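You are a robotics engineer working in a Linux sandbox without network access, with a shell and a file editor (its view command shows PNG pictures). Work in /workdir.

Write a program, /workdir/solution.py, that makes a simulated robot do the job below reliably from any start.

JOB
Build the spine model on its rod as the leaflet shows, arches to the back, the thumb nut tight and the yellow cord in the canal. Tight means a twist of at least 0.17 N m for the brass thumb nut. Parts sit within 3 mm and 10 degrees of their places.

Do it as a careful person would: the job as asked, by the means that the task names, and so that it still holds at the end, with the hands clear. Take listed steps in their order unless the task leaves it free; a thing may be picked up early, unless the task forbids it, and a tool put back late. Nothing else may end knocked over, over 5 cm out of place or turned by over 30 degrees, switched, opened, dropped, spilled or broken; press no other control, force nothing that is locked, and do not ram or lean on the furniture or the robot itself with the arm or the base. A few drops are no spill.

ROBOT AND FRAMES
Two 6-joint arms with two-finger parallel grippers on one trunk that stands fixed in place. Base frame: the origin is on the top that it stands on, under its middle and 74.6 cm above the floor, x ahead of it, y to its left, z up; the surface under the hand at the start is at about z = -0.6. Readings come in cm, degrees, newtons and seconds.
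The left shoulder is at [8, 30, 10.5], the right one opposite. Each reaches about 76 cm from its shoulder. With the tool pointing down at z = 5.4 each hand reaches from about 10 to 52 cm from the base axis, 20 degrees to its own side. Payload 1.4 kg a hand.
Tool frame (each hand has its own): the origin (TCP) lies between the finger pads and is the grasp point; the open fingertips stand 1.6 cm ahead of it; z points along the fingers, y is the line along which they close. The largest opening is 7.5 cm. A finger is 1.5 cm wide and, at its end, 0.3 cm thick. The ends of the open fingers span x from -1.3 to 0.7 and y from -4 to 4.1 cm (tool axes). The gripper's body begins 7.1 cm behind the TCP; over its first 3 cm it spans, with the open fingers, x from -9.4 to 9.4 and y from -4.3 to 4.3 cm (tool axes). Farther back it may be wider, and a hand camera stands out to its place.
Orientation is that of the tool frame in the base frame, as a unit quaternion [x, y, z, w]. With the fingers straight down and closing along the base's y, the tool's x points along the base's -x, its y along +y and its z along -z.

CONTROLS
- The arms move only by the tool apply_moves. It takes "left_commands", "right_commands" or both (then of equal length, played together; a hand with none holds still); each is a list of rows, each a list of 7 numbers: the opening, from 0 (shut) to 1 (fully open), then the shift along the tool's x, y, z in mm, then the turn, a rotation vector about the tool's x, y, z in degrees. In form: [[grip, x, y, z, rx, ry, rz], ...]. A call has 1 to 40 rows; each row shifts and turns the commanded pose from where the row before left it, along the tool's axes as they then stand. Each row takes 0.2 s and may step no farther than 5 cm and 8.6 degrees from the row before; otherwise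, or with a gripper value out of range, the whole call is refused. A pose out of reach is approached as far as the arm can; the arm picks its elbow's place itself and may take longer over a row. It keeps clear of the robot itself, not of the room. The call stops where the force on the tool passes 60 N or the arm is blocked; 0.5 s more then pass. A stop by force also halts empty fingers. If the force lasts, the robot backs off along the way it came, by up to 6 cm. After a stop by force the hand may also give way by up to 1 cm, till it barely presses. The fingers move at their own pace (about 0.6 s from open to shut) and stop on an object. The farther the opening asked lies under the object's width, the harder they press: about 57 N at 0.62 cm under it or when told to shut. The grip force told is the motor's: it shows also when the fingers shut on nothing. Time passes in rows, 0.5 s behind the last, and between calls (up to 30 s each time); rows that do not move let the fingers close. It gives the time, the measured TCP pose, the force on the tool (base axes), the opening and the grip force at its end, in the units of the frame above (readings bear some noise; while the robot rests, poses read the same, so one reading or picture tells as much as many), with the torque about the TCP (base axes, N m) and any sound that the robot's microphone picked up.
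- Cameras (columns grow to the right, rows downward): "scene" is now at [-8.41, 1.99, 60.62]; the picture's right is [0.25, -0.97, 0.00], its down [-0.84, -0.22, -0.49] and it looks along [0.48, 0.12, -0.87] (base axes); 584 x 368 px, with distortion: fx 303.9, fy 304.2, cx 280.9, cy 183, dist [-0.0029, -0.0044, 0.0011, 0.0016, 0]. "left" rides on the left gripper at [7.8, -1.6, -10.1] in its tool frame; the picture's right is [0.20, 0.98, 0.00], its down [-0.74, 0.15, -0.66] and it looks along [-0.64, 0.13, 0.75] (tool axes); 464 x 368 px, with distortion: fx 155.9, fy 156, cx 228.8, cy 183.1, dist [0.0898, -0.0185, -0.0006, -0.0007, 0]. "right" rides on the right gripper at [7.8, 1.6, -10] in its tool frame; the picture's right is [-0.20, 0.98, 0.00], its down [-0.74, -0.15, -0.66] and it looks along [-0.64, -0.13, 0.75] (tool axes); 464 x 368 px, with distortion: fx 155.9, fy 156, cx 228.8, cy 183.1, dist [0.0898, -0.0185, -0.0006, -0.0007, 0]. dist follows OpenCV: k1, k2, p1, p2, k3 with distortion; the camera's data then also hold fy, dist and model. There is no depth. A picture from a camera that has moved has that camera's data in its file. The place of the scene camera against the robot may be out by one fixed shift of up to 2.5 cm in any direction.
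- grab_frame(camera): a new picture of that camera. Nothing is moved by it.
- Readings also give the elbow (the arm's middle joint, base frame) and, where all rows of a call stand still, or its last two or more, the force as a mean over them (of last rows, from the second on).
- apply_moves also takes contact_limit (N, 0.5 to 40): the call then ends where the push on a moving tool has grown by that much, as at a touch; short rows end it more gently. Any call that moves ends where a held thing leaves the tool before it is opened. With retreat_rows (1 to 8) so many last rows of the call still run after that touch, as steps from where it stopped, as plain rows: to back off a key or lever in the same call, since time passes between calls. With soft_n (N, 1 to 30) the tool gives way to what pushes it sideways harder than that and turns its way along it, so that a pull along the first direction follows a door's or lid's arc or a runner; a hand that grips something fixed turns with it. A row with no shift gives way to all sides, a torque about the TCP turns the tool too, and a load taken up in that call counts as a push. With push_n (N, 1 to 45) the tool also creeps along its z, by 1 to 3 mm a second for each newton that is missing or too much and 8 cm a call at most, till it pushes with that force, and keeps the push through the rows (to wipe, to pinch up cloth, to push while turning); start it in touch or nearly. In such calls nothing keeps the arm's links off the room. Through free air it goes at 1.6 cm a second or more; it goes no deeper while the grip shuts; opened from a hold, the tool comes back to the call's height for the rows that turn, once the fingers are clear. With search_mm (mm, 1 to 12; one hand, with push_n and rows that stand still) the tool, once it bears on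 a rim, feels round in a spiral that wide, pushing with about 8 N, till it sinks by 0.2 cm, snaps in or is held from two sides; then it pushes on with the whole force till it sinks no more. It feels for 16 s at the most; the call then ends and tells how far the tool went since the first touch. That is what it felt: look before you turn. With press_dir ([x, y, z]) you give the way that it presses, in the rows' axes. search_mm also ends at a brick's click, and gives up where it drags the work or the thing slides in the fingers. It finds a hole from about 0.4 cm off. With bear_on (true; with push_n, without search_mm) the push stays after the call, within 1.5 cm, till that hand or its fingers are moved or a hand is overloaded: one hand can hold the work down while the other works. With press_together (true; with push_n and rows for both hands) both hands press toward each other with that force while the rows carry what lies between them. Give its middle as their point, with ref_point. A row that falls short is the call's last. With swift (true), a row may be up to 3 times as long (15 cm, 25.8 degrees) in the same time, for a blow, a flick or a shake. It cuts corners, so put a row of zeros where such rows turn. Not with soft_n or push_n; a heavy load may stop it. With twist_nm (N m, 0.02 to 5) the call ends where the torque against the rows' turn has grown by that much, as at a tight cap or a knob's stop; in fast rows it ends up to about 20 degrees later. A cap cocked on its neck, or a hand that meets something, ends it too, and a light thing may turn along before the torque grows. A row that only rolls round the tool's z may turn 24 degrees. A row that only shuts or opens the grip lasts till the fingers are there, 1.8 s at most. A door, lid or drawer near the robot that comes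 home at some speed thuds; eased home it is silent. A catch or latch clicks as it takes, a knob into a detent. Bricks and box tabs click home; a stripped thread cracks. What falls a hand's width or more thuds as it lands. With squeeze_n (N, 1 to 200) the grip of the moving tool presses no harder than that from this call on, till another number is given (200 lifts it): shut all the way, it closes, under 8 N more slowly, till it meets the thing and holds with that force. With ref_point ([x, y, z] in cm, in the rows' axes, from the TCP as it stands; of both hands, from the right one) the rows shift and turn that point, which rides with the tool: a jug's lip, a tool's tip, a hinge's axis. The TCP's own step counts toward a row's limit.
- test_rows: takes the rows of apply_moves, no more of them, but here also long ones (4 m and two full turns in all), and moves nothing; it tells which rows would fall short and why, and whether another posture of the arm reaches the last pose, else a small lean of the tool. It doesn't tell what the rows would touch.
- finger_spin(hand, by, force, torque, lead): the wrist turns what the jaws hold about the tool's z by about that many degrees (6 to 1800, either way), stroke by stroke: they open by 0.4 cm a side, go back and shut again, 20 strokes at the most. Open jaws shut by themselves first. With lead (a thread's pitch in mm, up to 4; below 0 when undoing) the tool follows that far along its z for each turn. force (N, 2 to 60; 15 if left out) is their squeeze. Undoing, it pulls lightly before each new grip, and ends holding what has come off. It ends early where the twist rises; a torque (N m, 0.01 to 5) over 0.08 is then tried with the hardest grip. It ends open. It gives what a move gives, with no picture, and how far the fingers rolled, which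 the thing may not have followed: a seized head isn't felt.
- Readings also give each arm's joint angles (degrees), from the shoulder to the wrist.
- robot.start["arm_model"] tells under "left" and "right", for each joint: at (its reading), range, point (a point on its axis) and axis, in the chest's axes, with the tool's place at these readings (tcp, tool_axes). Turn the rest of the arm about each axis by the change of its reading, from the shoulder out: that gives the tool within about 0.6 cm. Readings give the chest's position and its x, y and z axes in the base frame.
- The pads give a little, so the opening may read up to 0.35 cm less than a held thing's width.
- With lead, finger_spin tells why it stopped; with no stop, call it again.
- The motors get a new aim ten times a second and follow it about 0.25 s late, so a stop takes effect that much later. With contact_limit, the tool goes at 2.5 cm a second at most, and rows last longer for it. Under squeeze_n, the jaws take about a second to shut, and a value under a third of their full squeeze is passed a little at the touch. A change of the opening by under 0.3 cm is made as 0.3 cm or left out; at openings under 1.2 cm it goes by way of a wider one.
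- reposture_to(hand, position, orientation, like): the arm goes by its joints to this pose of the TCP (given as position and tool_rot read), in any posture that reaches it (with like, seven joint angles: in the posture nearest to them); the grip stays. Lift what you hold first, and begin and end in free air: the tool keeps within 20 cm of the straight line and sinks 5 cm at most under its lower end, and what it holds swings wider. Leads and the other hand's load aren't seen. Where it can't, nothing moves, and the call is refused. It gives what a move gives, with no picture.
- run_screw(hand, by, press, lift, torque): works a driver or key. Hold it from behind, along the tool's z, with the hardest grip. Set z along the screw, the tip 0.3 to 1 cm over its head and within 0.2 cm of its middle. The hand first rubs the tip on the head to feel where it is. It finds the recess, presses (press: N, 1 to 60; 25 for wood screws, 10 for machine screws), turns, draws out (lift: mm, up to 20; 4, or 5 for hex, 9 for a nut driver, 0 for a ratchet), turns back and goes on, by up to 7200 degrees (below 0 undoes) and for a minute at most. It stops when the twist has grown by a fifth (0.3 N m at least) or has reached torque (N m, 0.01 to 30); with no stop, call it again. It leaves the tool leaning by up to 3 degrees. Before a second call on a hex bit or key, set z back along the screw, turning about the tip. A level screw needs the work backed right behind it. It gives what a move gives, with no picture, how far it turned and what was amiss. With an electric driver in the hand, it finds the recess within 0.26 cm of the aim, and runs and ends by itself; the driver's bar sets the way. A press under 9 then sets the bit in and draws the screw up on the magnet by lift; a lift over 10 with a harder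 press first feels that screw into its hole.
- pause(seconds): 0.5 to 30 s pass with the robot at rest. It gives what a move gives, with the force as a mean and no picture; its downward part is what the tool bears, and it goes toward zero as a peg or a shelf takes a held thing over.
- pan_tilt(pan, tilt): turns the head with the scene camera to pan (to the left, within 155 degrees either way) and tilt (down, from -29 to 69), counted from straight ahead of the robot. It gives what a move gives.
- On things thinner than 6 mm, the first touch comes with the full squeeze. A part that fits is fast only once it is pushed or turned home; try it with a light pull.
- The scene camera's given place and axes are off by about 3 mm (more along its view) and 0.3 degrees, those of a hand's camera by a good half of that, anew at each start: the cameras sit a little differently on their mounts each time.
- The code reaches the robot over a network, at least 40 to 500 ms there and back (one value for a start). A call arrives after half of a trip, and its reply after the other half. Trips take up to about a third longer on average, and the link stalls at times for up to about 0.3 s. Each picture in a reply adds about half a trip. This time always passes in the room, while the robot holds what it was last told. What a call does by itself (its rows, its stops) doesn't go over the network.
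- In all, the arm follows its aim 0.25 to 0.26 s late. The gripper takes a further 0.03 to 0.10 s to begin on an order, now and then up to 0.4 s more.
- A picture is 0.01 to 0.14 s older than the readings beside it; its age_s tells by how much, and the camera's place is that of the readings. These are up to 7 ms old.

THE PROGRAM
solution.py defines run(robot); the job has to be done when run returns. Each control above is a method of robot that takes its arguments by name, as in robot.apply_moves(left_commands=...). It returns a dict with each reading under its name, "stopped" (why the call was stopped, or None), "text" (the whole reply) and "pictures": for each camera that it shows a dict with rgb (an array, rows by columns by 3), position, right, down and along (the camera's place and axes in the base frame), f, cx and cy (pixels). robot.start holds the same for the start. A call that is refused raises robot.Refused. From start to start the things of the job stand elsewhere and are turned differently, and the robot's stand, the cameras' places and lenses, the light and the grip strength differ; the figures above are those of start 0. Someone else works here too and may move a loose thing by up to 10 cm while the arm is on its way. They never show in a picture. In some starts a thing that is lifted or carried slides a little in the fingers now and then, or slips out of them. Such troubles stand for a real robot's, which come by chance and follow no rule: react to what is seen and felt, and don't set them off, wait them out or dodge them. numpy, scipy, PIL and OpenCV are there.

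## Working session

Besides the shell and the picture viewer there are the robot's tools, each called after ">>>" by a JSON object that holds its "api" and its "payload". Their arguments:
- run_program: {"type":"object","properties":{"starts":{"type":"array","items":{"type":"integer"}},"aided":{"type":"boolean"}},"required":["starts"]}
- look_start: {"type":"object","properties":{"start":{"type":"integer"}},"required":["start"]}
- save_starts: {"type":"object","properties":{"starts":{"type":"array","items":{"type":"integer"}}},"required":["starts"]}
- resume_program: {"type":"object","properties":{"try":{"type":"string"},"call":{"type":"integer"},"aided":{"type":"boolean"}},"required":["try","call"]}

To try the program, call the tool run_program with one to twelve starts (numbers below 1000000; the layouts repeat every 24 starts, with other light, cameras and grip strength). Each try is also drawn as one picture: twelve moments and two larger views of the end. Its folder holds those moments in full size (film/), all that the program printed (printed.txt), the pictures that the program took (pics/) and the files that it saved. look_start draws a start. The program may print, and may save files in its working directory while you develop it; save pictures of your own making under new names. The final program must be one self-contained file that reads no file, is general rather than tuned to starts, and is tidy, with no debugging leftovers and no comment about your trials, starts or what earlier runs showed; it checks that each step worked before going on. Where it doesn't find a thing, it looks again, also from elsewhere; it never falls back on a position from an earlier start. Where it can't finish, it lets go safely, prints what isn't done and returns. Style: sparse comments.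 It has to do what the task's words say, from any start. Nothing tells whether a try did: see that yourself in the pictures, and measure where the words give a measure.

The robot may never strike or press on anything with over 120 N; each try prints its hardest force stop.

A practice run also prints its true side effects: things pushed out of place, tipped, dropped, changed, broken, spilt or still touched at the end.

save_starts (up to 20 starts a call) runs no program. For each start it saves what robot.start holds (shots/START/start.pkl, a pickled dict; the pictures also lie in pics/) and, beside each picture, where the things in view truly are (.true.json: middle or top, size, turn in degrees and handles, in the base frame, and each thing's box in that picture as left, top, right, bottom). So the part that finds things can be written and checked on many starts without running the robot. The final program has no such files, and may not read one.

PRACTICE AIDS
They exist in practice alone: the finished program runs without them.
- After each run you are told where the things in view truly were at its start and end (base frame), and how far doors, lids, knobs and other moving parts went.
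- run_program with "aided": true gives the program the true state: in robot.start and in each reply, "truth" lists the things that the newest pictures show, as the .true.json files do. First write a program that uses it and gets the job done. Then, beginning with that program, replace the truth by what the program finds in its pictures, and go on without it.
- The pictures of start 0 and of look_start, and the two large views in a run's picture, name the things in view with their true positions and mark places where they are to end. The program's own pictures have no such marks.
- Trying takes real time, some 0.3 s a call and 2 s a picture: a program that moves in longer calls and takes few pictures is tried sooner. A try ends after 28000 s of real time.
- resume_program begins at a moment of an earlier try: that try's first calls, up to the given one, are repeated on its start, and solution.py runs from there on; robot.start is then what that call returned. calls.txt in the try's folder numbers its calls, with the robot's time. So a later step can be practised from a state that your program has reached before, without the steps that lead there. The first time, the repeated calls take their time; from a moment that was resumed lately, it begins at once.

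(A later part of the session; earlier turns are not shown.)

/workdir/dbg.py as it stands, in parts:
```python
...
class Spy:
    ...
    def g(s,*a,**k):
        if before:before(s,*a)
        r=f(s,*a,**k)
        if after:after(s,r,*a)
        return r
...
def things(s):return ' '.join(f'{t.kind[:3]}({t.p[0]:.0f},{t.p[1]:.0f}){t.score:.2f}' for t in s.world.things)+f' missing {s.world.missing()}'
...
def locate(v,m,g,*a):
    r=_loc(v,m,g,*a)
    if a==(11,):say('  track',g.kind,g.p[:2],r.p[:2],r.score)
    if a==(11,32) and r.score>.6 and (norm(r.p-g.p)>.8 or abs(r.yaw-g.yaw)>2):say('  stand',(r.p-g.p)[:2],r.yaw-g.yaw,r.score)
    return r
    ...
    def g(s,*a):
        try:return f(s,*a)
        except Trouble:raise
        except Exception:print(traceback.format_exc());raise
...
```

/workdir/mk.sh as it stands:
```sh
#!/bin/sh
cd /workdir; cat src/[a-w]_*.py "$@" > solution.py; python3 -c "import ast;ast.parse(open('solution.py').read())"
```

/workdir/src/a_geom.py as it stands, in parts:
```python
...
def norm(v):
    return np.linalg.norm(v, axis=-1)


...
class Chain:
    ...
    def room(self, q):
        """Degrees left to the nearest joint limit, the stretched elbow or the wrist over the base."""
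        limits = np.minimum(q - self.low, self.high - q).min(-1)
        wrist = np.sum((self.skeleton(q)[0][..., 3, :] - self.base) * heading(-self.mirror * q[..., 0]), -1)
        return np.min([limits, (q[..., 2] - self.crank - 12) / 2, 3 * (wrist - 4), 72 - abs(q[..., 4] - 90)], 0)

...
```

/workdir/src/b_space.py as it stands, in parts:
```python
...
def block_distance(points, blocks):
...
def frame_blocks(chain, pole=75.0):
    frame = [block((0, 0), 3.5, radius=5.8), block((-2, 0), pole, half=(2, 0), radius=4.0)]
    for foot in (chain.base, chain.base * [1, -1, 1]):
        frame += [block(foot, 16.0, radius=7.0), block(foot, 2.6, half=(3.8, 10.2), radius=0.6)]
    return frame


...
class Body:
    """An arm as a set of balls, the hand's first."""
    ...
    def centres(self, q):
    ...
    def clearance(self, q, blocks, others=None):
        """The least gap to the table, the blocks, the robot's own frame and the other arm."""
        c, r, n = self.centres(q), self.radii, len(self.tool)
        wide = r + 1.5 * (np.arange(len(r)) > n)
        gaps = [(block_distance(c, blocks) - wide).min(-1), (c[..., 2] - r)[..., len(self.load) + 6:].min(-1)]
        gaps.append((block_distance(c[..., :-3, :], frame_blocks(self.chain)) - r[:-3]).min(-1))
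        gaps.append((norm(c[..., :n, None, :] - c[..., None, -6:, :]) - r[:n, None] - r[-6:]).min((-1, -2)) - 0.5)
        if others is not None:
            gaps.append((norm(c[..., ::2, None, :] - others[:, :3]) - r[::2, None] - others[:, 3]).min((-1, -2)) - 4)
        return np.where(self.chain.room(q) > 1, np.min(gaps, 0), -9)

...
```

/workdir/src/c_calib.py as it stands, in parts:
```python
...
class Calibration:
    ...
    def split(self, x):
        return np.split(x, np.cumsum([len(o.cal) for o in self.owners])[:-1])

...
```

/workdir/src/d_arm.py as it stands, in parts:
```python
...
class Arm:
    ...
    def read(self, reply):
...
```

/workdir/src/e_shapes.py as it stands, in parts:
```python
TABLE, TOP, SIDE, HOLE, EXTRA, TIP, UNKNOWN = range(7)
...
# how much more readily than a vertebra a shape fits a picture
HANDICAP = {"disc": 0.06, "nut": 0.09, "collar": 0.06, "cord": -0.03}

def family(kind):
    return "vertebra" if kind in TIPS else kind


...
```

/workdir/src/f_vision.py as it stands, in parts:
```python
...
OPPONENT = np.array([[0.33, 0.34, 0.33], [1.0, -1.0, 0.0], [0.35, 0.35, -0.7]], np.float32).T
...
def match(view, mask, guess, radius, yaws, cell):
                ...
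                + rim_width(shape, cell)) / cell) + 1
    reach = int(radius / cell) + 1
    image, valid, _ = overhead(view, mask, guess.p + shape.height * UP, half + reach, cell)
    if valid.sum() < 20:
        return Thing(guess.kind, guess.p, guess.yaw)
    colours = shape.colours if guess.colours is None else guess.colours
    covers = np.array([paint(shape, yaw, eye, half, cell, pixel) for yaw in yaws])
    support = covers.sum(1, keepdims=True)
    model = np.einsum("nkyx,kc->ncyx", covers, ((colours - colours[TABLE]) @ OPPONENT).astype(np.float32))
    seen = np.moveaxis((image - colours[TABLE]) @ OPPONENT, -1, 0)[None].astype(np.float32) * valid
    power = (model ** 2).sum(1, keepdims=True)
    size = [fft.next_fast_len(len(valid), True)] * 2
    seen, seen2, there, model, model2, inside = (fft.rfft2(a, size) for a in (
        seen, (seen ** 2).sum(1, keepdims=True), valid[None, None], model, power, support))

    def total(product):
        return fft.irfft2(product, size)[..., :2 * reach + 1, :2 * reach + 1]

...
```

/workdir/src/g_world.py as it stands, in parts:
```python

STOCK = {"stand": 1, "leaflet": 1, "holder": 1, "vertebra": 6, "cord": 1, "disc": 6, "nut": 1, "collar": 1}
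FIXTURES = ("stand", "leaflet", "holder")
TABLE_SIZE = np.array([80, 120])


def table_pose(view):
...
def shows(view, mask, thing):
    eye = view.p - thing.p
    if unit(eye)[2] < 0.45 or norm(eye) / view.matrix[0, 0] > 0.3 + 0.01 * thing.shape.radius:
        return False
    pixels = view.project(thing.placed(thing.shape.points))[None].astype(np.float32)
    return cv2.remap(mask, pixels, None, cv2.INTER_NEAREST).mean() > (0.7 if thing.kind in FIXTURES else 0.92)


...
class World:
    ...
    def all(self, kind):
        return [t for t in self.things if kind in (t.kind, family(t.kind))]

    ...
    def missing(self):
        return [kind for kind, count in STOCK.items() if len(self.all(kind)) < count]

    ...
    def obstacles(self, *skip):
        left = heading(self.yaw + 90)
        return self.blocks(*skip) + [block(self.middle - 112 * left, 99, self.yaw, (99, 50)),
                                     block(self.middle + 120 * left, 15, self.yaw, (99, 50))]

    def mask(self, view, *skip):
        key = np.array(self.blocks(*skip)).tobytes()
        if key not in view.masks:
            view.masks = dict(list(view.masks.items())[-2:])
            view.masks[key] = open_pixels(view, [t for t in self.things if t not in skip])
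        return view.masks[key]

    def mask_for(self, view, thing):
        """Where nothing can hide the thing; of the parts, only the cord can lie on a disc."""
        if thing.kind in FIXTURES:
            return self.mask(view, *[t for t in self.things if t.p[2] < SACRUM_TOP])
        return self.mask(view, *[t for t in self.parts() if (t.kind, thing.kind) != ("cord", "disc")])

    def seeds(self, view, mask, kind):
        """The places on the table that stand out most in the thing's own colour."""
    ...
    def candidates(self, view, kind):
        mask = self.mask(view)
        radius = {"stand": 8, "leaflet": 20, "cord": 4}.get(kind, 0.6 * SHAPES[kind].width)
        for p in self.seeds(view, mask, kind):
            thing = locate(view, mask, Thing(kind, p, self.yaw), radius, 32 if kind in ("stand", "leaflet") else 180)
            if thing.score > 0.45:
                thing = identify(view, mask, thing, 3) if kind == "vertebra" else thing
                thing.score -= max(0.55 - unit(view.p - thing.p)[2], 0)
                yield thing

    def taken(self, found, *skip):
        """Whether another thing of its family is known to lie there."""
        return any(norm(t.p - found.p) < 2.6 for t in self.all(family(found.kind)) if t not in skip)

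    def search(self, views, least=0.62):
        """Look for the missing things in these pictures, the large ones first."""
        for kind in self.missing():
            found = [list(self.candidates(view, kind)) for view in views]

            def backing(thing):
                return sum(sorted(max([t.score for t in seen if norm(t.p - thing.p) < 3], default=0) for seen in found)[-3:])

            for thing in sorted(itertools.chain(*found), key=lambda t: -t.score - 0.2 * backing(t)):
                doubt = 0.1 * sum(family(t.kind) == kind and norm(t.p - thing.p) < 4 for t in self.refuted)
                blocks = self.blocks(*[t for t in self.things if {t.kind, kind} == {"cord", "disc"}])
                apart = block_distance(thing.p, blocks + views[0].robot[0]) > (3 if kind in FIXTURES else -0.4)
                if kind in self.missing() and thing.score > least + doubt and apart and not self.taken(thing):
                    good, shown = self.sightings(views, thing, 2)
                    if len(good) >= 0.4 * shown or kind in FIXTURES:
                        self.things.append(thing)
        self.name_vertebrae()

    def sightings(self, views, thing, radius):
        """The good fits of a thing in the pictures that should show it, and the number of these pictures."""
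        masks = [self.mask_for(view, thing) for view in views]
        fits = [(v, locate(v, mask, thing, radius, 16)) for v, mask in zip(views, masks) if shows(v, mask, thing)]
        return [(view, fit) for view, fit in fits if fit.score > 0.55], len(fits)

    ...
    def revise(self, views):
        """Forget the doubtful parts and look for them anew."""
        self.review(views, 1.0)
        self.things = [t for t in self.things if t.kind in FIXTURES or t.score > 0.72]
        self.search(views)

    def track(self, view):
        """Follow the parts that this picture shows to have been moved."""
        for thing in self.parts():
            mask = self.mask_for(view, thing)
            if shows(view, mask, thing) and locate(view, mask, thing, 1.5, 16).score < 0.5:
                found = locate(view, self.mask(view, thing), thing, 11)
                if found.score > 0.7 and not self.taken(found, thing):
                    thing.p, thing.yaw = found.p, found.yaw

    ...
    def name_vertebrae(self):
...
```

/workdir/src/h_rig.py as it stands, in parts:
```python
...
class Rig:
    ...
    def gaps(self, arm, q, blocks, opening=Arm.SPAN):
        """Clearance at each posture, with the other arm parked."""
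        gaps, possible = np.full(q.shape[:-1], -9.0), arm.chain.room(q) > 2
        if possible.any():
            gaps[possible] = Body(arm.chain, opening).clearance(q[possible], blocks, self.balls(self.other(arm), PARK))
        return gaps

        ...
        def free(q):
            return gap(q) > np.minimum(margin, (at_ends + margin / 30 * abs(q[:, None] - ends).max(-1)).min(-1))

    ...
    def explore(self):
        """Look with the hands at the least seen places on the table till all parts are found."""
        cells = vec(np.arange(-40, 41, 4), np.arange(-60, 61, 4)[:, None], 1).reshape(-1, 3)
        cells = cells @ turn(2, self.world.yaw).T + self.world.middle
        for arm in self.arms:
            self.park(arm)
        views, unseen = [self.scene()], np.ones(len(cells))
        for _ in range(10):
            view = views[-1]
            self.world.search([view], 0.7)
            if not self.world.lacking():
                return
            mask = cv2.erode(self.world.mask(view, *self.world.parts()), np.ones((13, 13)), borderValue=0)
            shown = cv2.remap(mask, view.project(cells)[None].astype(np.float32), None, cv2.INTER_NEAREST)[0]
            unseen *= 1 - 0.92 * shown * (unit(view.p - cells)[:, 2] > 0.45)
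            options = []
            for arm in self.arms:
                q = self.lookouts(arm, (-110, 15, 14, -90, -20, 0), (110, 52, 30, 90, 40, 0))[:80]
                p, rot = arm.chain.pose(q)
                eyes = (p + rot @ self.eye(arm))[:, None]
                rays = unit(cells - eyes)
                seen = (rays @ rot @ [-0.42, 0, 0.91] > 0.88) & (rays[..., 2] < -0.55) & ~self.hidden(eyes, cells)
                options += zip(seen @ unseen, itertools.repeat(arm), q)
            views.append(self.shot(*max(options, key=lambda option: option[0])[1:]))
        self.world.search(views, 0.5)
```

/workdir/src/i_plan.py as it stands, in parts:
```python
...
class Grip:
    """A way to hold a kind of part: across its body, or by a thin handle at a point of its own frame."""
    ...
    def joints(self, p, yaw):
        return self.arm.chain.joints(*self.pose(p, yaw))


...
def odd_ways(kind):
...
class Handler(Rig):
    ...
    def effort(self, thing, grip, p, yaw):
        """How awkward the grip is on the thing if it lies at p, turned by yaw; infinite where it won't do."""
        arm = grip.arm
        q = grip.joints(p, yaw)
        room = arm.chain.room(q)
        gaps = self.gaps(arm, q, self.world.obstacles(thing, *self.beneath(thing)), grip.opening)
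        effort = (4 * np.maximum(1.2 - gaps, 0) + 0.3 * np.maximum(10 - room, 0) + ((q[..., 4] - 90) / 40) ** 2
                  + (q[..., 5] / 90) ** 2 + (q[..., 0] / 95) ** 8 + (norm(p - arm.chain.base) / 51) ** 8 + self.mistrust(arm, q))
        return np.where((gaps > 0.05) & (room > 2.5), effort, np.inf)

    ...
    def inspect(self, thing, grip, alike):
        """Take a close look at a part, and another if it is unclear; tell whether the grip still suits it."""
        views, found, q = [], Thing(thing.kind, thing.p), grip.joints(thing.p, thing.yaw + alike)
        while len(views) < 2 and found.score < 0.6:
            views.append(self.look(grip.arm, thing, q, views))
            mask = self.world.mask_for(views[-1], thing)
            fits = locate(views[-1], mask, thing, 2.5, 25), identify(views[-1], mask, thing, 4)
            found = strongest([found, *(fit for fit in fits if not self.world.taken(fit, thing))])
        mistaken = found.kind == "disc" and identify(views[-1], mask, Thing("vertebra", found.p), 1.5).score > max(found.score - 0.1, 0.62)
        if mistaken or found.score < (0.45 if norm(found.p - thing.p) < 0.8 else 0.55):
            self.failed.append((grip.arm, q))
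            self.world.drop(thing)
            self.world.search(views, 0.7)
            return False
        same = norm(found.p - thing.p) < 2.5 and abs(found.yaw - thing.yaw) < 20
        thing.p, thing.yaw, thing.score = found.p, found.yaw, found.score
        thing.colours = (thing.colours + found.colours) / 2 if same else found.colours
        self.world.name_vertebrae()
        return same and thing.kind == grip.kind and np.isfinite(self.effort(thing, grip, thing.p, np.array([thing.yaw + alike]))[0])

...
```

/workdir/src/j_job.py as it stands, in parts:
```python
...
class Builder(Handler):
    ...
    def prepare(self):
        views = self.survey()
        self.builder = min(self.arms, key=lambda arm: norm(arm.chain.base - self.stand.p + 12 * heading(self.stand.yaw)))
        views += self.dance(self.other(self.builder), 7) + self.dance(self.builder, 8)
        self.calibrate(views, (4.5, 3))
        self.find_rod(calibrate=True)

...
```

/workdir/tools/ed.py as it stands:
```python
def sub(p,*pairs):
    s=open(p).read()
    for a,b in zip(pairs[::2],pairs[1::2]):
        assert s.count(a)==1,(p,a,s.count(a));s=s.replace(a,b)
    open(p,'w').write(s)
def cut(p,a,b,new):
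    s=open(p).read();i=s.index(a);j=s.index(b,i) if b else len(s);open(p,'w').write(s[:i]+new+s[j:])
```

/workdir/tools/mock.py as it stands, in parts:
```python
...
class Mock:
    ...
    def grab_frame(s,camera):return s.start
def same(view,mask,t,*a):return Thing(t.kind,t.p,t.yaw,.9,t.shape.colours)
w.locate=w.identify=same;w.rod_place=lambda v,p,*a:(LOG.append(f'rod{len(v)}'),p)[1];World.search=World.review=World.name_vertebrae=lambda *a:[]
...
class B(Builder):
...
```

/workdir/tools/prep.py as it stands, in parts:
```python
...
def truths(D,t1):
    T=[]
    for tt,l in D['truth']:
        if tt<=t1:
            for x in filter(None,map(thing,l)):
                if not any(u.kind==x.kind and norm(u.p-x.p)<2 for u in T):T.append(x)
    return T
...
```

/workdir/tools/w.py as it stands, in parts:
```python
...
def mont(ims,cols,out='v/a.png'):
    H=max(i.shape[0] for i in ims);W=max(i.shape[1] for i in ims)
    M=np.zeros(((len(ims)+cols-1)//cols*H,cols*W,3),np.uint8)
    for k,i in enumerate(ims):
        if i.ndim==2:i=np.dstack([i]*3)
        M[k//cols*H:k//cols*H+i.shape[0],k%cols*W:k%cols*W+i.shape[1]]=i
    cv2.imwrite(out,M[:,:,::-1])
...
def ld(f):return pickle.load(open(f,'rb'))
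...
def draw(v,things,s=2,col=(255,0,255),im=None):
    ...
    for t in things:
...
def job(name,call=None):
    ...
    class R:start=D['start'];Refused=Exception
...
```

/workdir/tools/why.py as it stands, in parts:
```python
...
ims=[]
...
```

```bash
cd /workdir && cat > /tmp/e.py <<'E'
exec(open('tools/ed.py').read())
sub('src/e_shapes.py','"cord": -0.03','"cord": 0.05')
sub('src/f_vision.py','''    model = np.einsum("nkyx,kc->ncyx", covers, ((colours - colours[TABLE]) @ OPPONENT)''','''    channels = OPPONENT * [0.4 if guess.kind == "cord" else 1, 1, 1]
    model = np.einsum("nkyx,kc->ncyx", covers, ((colours - colours[TABLE]) @ channels)''','(image - colours[TABLE]) @ OPPONENT','(image - colours[TABLE]) @ channels')
sub('src/g_world.py','"cord": 1, "disc": 6, "nut": 1,','"nut": 1, "cord": 1, "disc": 6,')
cut('src/g_world.py','    def search(self','    def sightings','''    def seek(self, views, kind, least):
        found = [list(self.candidates(view, kind)) for view in views]

        def backing(thing):
            return sum(sorted(max([t.score for t in seen if norm(t.p - thing.p) < 3], default=0) for seen in found)[-3:])

        for thing in sorted(itertools.chain(*found), key=lambda t: -t.score - 0.2 * backing(t)):
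            doubt = 0.1 * sum(family(t.kind) == kind and norm(t.p - thing.p) < 4 for t in self.refuted)
            blocks = self.blocks(*[t for t in self.things if {t.kind, kind} == {"cord", "disc"}])
            apart = block_distance(thing.p, blocks + views[0].robot[0]) > (3 if kind in FIXTURES else -0.4)
            if kind in self.missing() and thing.score > least + doubt and apart and not self.taken(thing):
                good, shown = self.sightings(views, thing, 2)
                if len(good) >= 0.4 * shown or kind in FIXTURES:
                    self.things.append(thing)

    def search(self, views, least=0.62):
        """Look for the missing things in these pictures, the large ones and the sure fits first."""
        for level in sorted({SURE, least}, reverse=True):
            for kind in self.missing():
                self.seek(views, kind, least if kind in FIXTURES else level)
        self.name_vertebrae()

''')
sub('src/g_world.py','TABLE_SIZE = np.array([80, 120])\n','TABLE_SIZE = np.array([80, 120])\nSURE = 0.7\n','t.score > 0.72]','t.score > SURE]','found.score > 0.7 and','found.score > SURE and')
sub('src/h_rig.py','self.world.search([view], 0.7)','self.world.search([view], SURE)')
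sub('src/i_plan.py','self.world.search(views, 0.7)','self.world.search(views, SURE)')
E
python3 /tmp/e.py; export OMP_NUM_THREADS=1 OPENBLAS_NUM_THREADS=1; timeout 570 python3 tools/prep.py 037_start64 037_start66 037_start68 037_start70 027_start55 036_start52 036_start58 037_start82
```

```text
037_start66 35 ['yaw disc -11', 'MISS cord[ 18. -66.]', 'MISS collar[ 47. -65.]', 'FALSE cord[ 23. -69.]0.66'] 
     36 0.14 ['disc', 'collar'] ['yaw disc -47', 'MISS collar[ 47. -65.]'] low ['blu0.70', 'cor0.71', 'dis0.63']
037_start64 47 ['MISS leaflet[60. 40.]', 'FALSE leaflet[61. 47.]0.81'] 
     102 0.17 ['vertebra', 'disc'] ['MISS purple[11. 52.]', 'MISS leaflet[60. 40.]', 'FALSE leaflet[60. 45.]0.73', 'FALSE purple[49. 20.]0.66'] low ['ora0.71', 'pur0.66']
037_start68 32 ['MISS disc[ 34. -39.]', 'MISS purple[9. 1.]', 'FALSE disc[11.  1.]0.72'] 
     57 0.12 ['vertebra', 'disc'] [] low []
027_start55 24 ['MISS collar[ 61. -58.]'] 
     28 0.16 ['disc', 'collar'] [] low ['blu0.71']
037_start70 24 ['MISS disc[ 41. -23.]'] 
     48 0.11 ['vertebra', 'disc'] [] low []
036_start58 33 [] 
     35 0.14 ['vertebra'] [] low []
036_start52 32 ['yaw orange 12', 'MISS yellow[17. 68.]', 'MISS blue[57. 69.]', 'off leaflet 2.6'] 
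     62 0.14 ['vertebra'] ['NAME orange->yellow', 'MISS yellow[17. 68.]', 'MISS blue[57. 69.]', 'off leaflet 0.9'] low ['yel0.67']
037_start82 31 [] 
     80 0.13 ['disc'] [] low ['pur0.64']
```

```bash
cd /workdir && cat > /tmp/e.py <<'E'
exec(open('tools/ed.py').read())
sub('src/g_world.py','''        for level in sorted({SURE, least}, reverse=True):
            for kind in self.missing():
                self.seek(views, kind, least if kind in FIXTURES else level)
''','''        for kind in self.missing():
            self.seek(views, kind, SURE if kind in SMALL else least)
        for kind in self.missing():
            if kind in SMALL and least < SURE:
                self.seek(views, kind, least)
''','FIXTURES = ("stand", "leaflet", "holder")\n','FIXTURES, SMALL = ("stand", "leaflet", "holder"), ("nut", "cord", "disc", "collar")\n')
__name__='x'
exec(open('tools/prep.py').read())
j=job('037_start64');V=j.V[:23];W=j.world;T=truths(j.D,V[22].t);c=[t for t in T if t.kind=='leaflet'][0];l=W.all('leaflet')[0];print(c.p,c.yaw,l.p,l.yaw)
for i,v in enumerate(V):
    m=W.mask_for(v,c);f=locate(v,m,c,9,16);g=locate(v,m,c,1,16)
    if f.score>.55:print(i,shows(v,m,c),(f.p-c.p)[:2],round(f.score,2),round(g.score,2))
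mont([draw(V[i],[l],1,(0,255,255),draw(V[i],[c],1))//(2-W.mask_for(V[i],c))[...,None] for i in (0,1,2)],3)
E
python3 /tmp/e.py
```

```text
[59.9 39.7  0. ] -1.0 [59.85 45.21  0.  ] -1.2497379617644904
0 True [-0.08  0.37] 0.82 0.81
2 True [-0.14  0.42] 0.81 0.81
8 False [0.26 1.9 ] 0.58 0.57
9 False [-0.14  1.34] 0.66 0.64
10 False [ 0.16 -0.21] 0.73 0.73
11 False [-0.16  2.2 ] 0.71 0.7
13 False [0.34 1.29] 0.81 0.79
14 False [0.36 4.31] 0.64 0.61
15 False [-0.34  9.11] 0.79 0.78
17 False [0.27 7.32] 0.62 0.59
19 False [ 0.19 -0.34] 0.59 0.59
20 False [ 0.43 -0.43] 0.62 0.62
21 True [-0.02 -0.1 ] 0.83 0.83
22 False [0.34 0.6 ] 0.71 0.71
```

View /workdir/v/a.png

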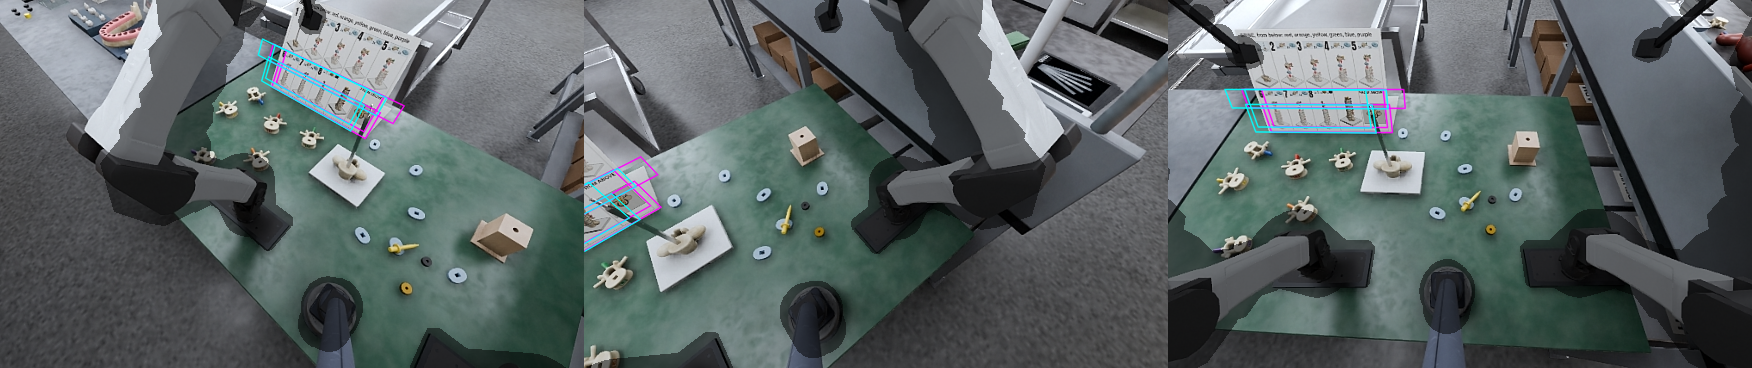

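```bash
cd /workdir && cat > /tmp/e.py <<'E'
exec(open('tools/ed.py').read())
sub('src/g_world.py','''        mask = self.mask(view)
        radius''','''        mask = self.mask(view, *self.things if kind == "leaflet" else ())
        radius''','self.seeds(view, mask, kind):','self.seeds(view, self.mask(view), kind):')
E
python3 /tmp/e.py; export OMP_NUM_THREADS=1 OPENBLAS_NUM_THREADS=1; timeout 300 python3 tools/prep.py 037_start64 037_start68 036_start53 036_start54; (python3 tools/mock.py 0 1 2 3 4 5 6 7 8 9 10 11 > /tmp/m1.txt 2>&1 &  python3 tools/mock.py 12 13 14 15 16 17 18 19 20 21 22 23 > /tmp/m2.txt 2>&1 &)
```

```text
037_start64 27 [] 
     56 0.17 ['vertebra', 'disc'] ['MISS purple[11. 52.]'] low ['ora0.71']
037_start68 26 [] 
     59 0.13 ['vertebra', 'disc'] [] low []
036_start54 20 ['MISS yellow[16. 60.]', 'off leaflet 2.1'] 
     48 0.12 ['vertebra'] ['MISS yellow[16. 60.]'] low []
036_start53 21 ['off orange 2.1', 'off yellow 2.5', 'off leaflet 3.2'] 
     63 0.13 ['vertebra', 'disc'] ['MISS orange[15. 51.]'] low []
```

```bash
cd /workdir && for i in $(seq 1 114); do pgrep -f mock.py >/dev/null || break; sleep 5; done; cat /tmp/m1.txt /tmp/m2.txt | cut -c1-330
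```

```text
0 l 722 361 15 rod5 <<disc: the disc is not in sight>> reL0. <<disc: the disc is not in sight>> orL0. <<disc: the disc is not in sight>> yeL25 yeL0. <<disc: the disc is not in sight>> grL0. <<disc: the disc is not in sight>> blL0. <<disc: the disc is not in sight>> puL-20. coR25.. rod5 coR-20 coL-8
1 r 664 339 12 rod5 <<disc: the disc is not in sight>> reL0. <<disc: the disc is not in sight>> orR0. <<disc: the disc is not in sight>> yeL0. <<disc: the disc is not in sight>> grL0. <<disc: the disc is not in sight>> blR50 blL0. <<disc: the disc is not in sight>>... rod5 coR0 coR-8
2 r 634 313 11 rod5 <<disc: the disc is not in sight>> reL0. <<disc: the disc is not in sight>> orR0. <<disc: the disc is not in sight>> yeL-20*2. <<disc: the disc is not in sight>>. <<disc: the disc is not in sight>> blL0. <<disc: the disc is not in sight>>... rod5 coR-20 coR-8
3 l 640 323 11 rod5 <<disc: the disc is not in sight>> reL0. <<disc: the disc is not in sight>> orL-20. <<disc: the disc is not in sight>> yeL0. <<disc: the disc is not in sight>> grL0. <<disc: the disc is not in sight>>. <<disc: the disc is not in sight>>.. nuR25. rod5 coR0 coL-8
4 l 650 321 15 rod5 <<disc: the disc is not in sight>> reL0. <<disc: the disc is not in sight>> orL-20. <<disc: the disc is not in sight>>. <<disc: the disc is not in sight>> grL-20. <<disc: the disc is not in sight>> blL51*4. <<disc: the disc is not in sight>> puL-20... rod5 coL0 coL-8
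5 l 663 335 15 rod5 coR25 <<disc: the disc is not in sight>> reL0. <<disc: the disc is not in sight>> orL-20. <<disc: the disc is not in sight>> yeL-20. <<disc: the disc is not in sight>> grL25 grL0. <<disc: the disc is not in sight>>. <<disc: the disc is not in sight>> puL0*2... rod5 coL-8
6 l 588 297 15 rod5 coR25 <<disc: no way to take the disc>>. <<disc: the disc is not in sight>>. <<disc: the disc is not in sight>>. <<disc: the disc is not in sight>> grL25 grL0. <<disc: the disc is not in sight>>. <<disc: the disc is not in sight>> puL-20... rod5 coL-8
7 r 649 319 10 rod5 <<disc: the disc is not in sight>> reL0. <<disc: the disc is not in sight>> orL0. <<disc: the disc is not in sight>> yeL0. <<disc: the disc is not in sight>> grL25. <<disc: the disc is not in sight>>. <<disc: the disc is not in sight>> puL0... rod5 coR-8
8 l 673 339 14 rod5 <<disc: the disc is not in sight>> reL0. <<disc: the disc is not in sight>> orR0. <<disc: the disc is not in sight>> yeL0. <<disc: the disc is not in sight>> grL-20. <<disc: the disc is not in sight>> blL12*2. <<disc: the disc is not in sight>> puL0... rod5 coR25 coL-8
9 l 660 327 14 rod5 <<disc: the disc is not in sight>> reL0. <<disc: the disc is not in sight>> orL-20. <<disc: the disc is not in sight>> yeL0. <<disc: the disc is not in sight>> grR25. <<disc: the disc is not in sight>>. <<disc: the disc is not in sight>> puL-20... rod5 coR-20 coL-8
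10 l 681 349 15 rod5 <<disc: the disc is not in sight>> reL0. <<disc: the disc is not in sight>> orL0. <<disc: the disc is not in sight>> yeL0. <<disc: the disc is not in sight>> grL25 grL0. <<disc: the disc is not in sight>>. <<disc: the disc is not in sight>> puL-20.. nuR0. rod5 coR0 coL-8
11 r 649 327 14 rod5 <<disc: the disc is not in sight>> reL0. <<disc: the disc is not in sight>> orL0. <<disc: the disc is not in sight>> yeL-20. <<disc: the disc is not in sight>>. <<disc: the disc is not in sight>> blL0. <<disc: the disc is not in sight>> puR0... rod5 coR0 coR-8
12 l 632 321 17 rod4 <<disc: the disc is not in sight>> reL0. <<disc: the disc is not in sight>> orL0. <<disc: the disc is not in sight>> yeL0. <<disc: the disc is not in sight>> grL0. <<disc: the disc is not in sight>>. <<disc: the disc is not in sight>> puL-20... rod4 coR44*4 coL-8
13 l 699 351 16 rod5 <<disc: the disc is not in sight>> reL25 reL0. <<disc: the disc is not in sight>> orL-20. <<disc: the disc is not in sight>>. <<disc: the disc is not in sight>> grL25 grL0. <<disc: the disc is not in sight>> blL0. <<disc: the disc is not in sight>> puR0... rod5 coR0 coL-8
14 r 635 323 13 rod5 <<disc: the disc is not in sight>> reL0. <<disc: the disc is not in sight>> orR-20. <<disc: the disc is not in sight>>. <<disc: the disc is not in sight>> grR25. <<disc: the disc is not in sight>> blL0. <<disc: the disc is not in sight>>.... rod5 coR0 coR-8
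15 r 654 329 11 rod5 <<disc: the disc is not in sight>> reL0. <<disc: the disc is not in sight>>. <<disc: the disc is not in sight>> yeL-20. <<disc: the disc is not in sight>> grL25. <<disc: the disc is not in sight>> blL0. <<disc: the disc is not in sight>> puL0... rod5 coR-20*4 coR-8
16 l 603 299 10 rod5 coL0 <<disc: the disc is not in sight>>. <<disc: the disc is not in sight>> orR-20. <<disc: the disc is not in sight>>. <<disc: the disc is not in sight>>. <<disc: the disc is not in sight>> blL25 blL0. <<disc: the disc is not in sight>>... rod5 coL-20
17 l 726 355 13 rod5 <<disc: the disc is not in sight>> reL0. <<disc: the disc is not in sight>> orL0. <<disc: the disc is not in sight>>. <<disc: the disc is not in sight>> grR25. <<disc: the disc is not in sight>> blL25 blL0. <<disc: the disc is not in sight>> puL0.. nuR0. rod5 coR0 coL-8
18 r 695 343 12 rod5 coR0 <<disc: the disc is not in sight>> reL0. <<disc: the disc is not in sight>> orL0. <<disc: the disc is not in sight>> yeL0. <<disc: the disc is not in sight>> grL25. <<disc: the disc is not in sight>> blL0. <<disc: the disc is not in sight>> puL0... rod5 coR-20
19 l 685 349 15 rod5 <<disc: the disc is not in sight>> reL0. <<disc: the disc is not in sight>> orL0. <<disc: the disc is not in sight>> yeL-20. <<disc: the disc is not in sight>> grL0. <<disc: the disc is not in sight>> blL25 blL0. <<disc: the disc is not in sight>> puL-20... rod5 coR0 coL-8
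20 r 621 313 10 rod5 coR0 <<disc: the disc is not in sight>>. <<disc: the disc is not in sight>> orL0. <<disc: the disc is not in sight>> yeR-20. <<disc: the disc is not in sight>>. <<disc: the disc is not in sight>> blL0. <<disc: the disc is not in sight>> puL0*2... rod5 coR-8
21 l 614 311 11 rod5 <<disc: the disc is not in sight>> reL0. <<disc: the disc is not in sight>> orL0. <<disc: the disc is not in sight>>. <<disc: the disc is not in sight>> grL0. <<disc: the disc is not in sight>>. <<disc: the disc is not in sight>> puL-20... rod5 coR25 coL-8
22 l 685 339 14 rod5 <<disc: the disc is not in sight>>. <<disc: the disc is not in sight>> orR0. <<disc: the disc is not in sight>> yeL25 yeL0. <<disc: the disc is not in sight>> grL-20*2. <<disc: the disc is not in sight>> blL0. <<disc: the disc is not in sight>> puL0... rod5 coR0 coL-8
23 l 688 339 13 rod5 <<disc: the disc is not in sight>> reL0. <<disc: the disc is not in sight>> orL0. <<disc: the disc is not in sight>>. <<disc: the disc is not in sight>> grR25. <<disc: the disc is not in sight>> blL25 blL0. <<disc: the disc is not in sight>> puL-20... rod5 coR0 coL-8
```

```bash
cd /workdir && sed -i "s/t.yaw,.9,t.shape.colours)/t.yaw,.9*(t.kind!='vertebra'),t.shape.colours)/" tools/mock.py && cat > mock.sh <<'E'
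export OMP_NUM_THREADS=1 OPENBLAS_NUM_THREADS=1
python3 tools/mock.py 0 1 2 3 4 5 6 7 8 9 10 11 > /tmp/m1.txt 2>&1 &  python3 tools/mock.py 12 13 14 15 16 17 18 19 20 21 22 23 > /tmp/m2.txt 2>&1; wait
cat /tmp/m1.txt /tmp/m2.txt | python3 -c "
import sys,re
for l in sys.stdin:
    w=l.split();print(w[0]+w[1],*re.findall(r'<<.*?>>|\w+-?\d+\*\d+|rod[0-4]',l),end='; ') if w[0].isdigit() else print(l,end='')"
E
chmod +x mock.sh; ./mock.sh
```

```text
0l; 1r; 2r yeL-20*2; 3l; 4l blL51*4; 5l puL0*2; 6l <<disc: no way to take the disc>>; 7r; 8l diR0*1 blL12*2; 9l; 10l diL-35*4; 11r; 12l rod4 rod4 coR44*4; 13l diR44*2; 14r diR-20*2; 15r coR-20*4; 16l; 17l; 18r; 19l; 20r puL0*2; 21l; 22l grL-20*2 diL44*4; 23l diR44*2; 
```

```bash
cd /workdir && export OMP_NUM_THREADS=1 OPENBLAS_NUM_THREADS=1; python3 tools/mock.py 6; python3 - <<'E'
exec(open('tools/w.py').read())
L=ld('v/layouts.pkl')[6];print(L[:2],[(t[0][:3],np.round(t[1][:2]).tolist(),round(t[2])) for t in L[2]])
E
sed -i 's/radius=7.0/radius=6.5/' src/b_space.py; python3 tools/mock.py 6 10; grep -h "would meet" runs/03[67]*/printed.txt | cut -c1-250
```

```text
6 l 754 387 16 rod5 coR25.. diR0.... diL-20. grL25 grL0... <<disc: no way to take the disc>> puL-20... rod5 coL-8
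(array([34.34, 18.57,  0.  ]), np.float64(-4.5)) [('dis', [52.0, -2.0], 12), ('red', [43.0, 50.0], 2), ('dis', [11.0, 14.0], -159), ('ora', [30.0, 36.0], -17), ('dis', [49.0, -14.0], 49), ('yel', [16.0, 60.0], 125), ('dis', [22.0, -19.0], 33), ('gre', [48.0, 36.0], -179), ('dis', [33.0, -14.0], -113), ('blu', [45.0, 60.0], 101), ('dis', [58.0, 16.0], -52), ('pur', [21.0, 49.0], -108), ('col', [19.0, -6.0], 139), ('cor', [45.0, -1.0], -18), ('nut', [7.0, -5.0], -156), ('hol', [42.0, -23.0], -6), ('sta', [36.0, 17.0], -6), ('lea', [64.0, 41.0], -6)]
6 l 754 387 16 rod5 coR25.. diR0.... diL-20. grL25 grL0... <<disc: no way to take the disc>> puL-20... rod5 coL-8
10 l 886 465 17 rod5 diR36. reL0. diR0. orL0.. yeL0.. grL25 grL0. diL-35*4... puL-20.. nuR0. rod5 coR0 coL-8
239   !! 121 None ["left hand out of reach, approached as far as the arm can: row 3 (row 3: the arm would meet the robot's body; short by 0.5 cm and 0.0 degrees)"]
516   !! 275 None ["left hand out of reach, approached as far as the arm can: row 3 (row 3: the arm would meet the robot's body; short by 0.6 cm and 0.0 degrees)"]
669   !! 316 None ["right hand out of reach, approached as far as the arm can: row 2 (row 2: the arm would meet the robot's body; short by 0.4 cm and 0.0 degrees)"]
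```

```bash
cd /workdir && sed -i 's/radius=6.5/radius=7.0/' src/b_space.py; cat > /tmp/e.py <<'E'
import sys;sys.path.insert(0,'tools')
from mock import *
m=Mock(ld('shots/6/start.pkl'));j=B(m);j.layout=ld('v/layouts.pkl')[6];j.prepare()
t=min(j.world.all('disc'),key=lambda t:norm(t.p-[58,16,0]));R=[]
for arm in j.arms:
  for way in odd_ways('disc'):
    g=Grip(arm,'disc',*way)
    for a in(0,180):
        q=g.joints(t.p,t.yaw+a)
        if arm.chain.room(q)>2.5:
            b=Body(arm.chain,g.opening);c=b.centres(q);d=[((block_distance(c,u.blocks())-b.radii),u.kind) for u in j.world.things if u is not t];n=len(b.tool)
            R.append((round(float(j.gaps(arm,q[None],j.world.obstacles(t),g.opening)[0]),1),arm.side,way,a,sorted([(round(float(x.min()),1),k,int(x.argmin()-n)) for x,k in d])[:2]))
for r in sorted(R)[::-1][:8]:print(r)
E
python3 /tmp/e.py
```

```text
(-1.4, 'left', (105, -35), 180, [(0.1, 'stand', 5), (2.0, 'leaflet', -31)])
(-1.6, 'left', (45, 25), 0, [(-1.6, 'leaflet', -18), (0.0, 'stand', 4)])
(-1.7, 'left', (45, 44), 0, [(-1.6, 'leaflet', -18), (-0.2, 'stand', 2)])
(-1.7, 'left', (30, 36), 0, [(-1.7, 'leaflet', -20), (0.7, 'stand', -1)])
(-1.7, 'left', (30, 25), 0, [(-1.7, 'leaflet', -20), (0.6, 'stand', 4)])
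(-1.7, 'left', (15, 36), 0, [(-1.7, 'leaflet', -20), (2.1, 'stand', 3)])
(-1.7, 'left', (15, 25), 0, [(-1.7, 'leaflet', -20), (1.1, 'stand', 4)])
(-1.8, 'left', (165, 51), 180, [(-1.8, 'leaflet', -13), (3.3, 'green', -1)])
```

```bash
cd /workdir && grep -E "pick disc|look [0-9]+ disc|prepared" runs/036_start54/printed.txt | cut -c1-330 | head -8; cat > /tmp/e.py <<'E'
exec(open('tools/ed.py').read())
sub('src/b_space.py','''        wide = r + 1.5 * (np.arange(len(r)) > n)
        gaps = [(block_distance(c, blocks) - wide).min(-1), (c''','''        free = block_distance(c, blocks) - r
        free[..., n + 1:] -= np.clip(free[..., n + 1:] - 0.1, 0, 1.5)
        gaps = [free.min(-1), (c''')
sub('src/i_plan.py','4 * np.maximum(1.2 - gaps, 0) +','np.interp(gaps, (0.1, 0.3, 1.2), (8, 3.6, 0)) +')
E
python3 /tmp/e.py; python3 tools/mock.py 6
```

```text
109 prepared left [36.44 17.09  0.  ] -6.19 sta(36,17)0.86 lea(67,43)0.88 hol(42,-23)0.80 gre(48,36)0.83 pur(21,49)0.87 ora(30,35)0.82 red(43,50)0.80 blu(45,60)0.80 cor(45,-1)0.63 dis(32,-14)0.94 dis(11,14)0.95 dis(22,-19)0.94 dis(49,-14)0.89 dis(57,16)0.91 dis(52,-2)0.78 nut(7,-5)0.91 col(19,-6)0.85 missing ['vertebra']
162  look 26 disc True [57.32 16.04] [ 0.1  -0.11] -53.44 0.88 (array([57.6, 16.2, -0.1]), -142.0, 0)
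170  pick disc left 0 25 open 4.35 off [-0.1  0.  -0.1]
186  look 27 disc True [52.03 -1.64] [0.11 0.16] 12.74 0.92 (array([52.2, -1.8, -0.1]), -78.0, 0)
194  pick disc left 0 50 open 4.32 off [-0.1  0.  -0.2]
261  look 33 disc True [ 48.81 -14.49] [-0.2  -0.27] 48.22 0.88 (array([ 49.4, -14.3,  -0.1]), -41.0, 0)
268  pick disc right 0 0 open 4.35 off [-0.16  0.   -0.36]
288  look 34 disc True [24.03 -0.23] [ 0.01 -0.21] 120.27 0.97 (array([24.4,  0. , -0.1]), 31.0, 0)
6 l 824 426 15 rod5 coR25 diL-35*2.... diR0... grL25 grL0. diL-20... puL-20.. nuL-20. rod5 coL-8
```

```bash
cd /workdir && ./mk.sh dbg.py && python3 -c "import solution"
```

```text
(no output)
```

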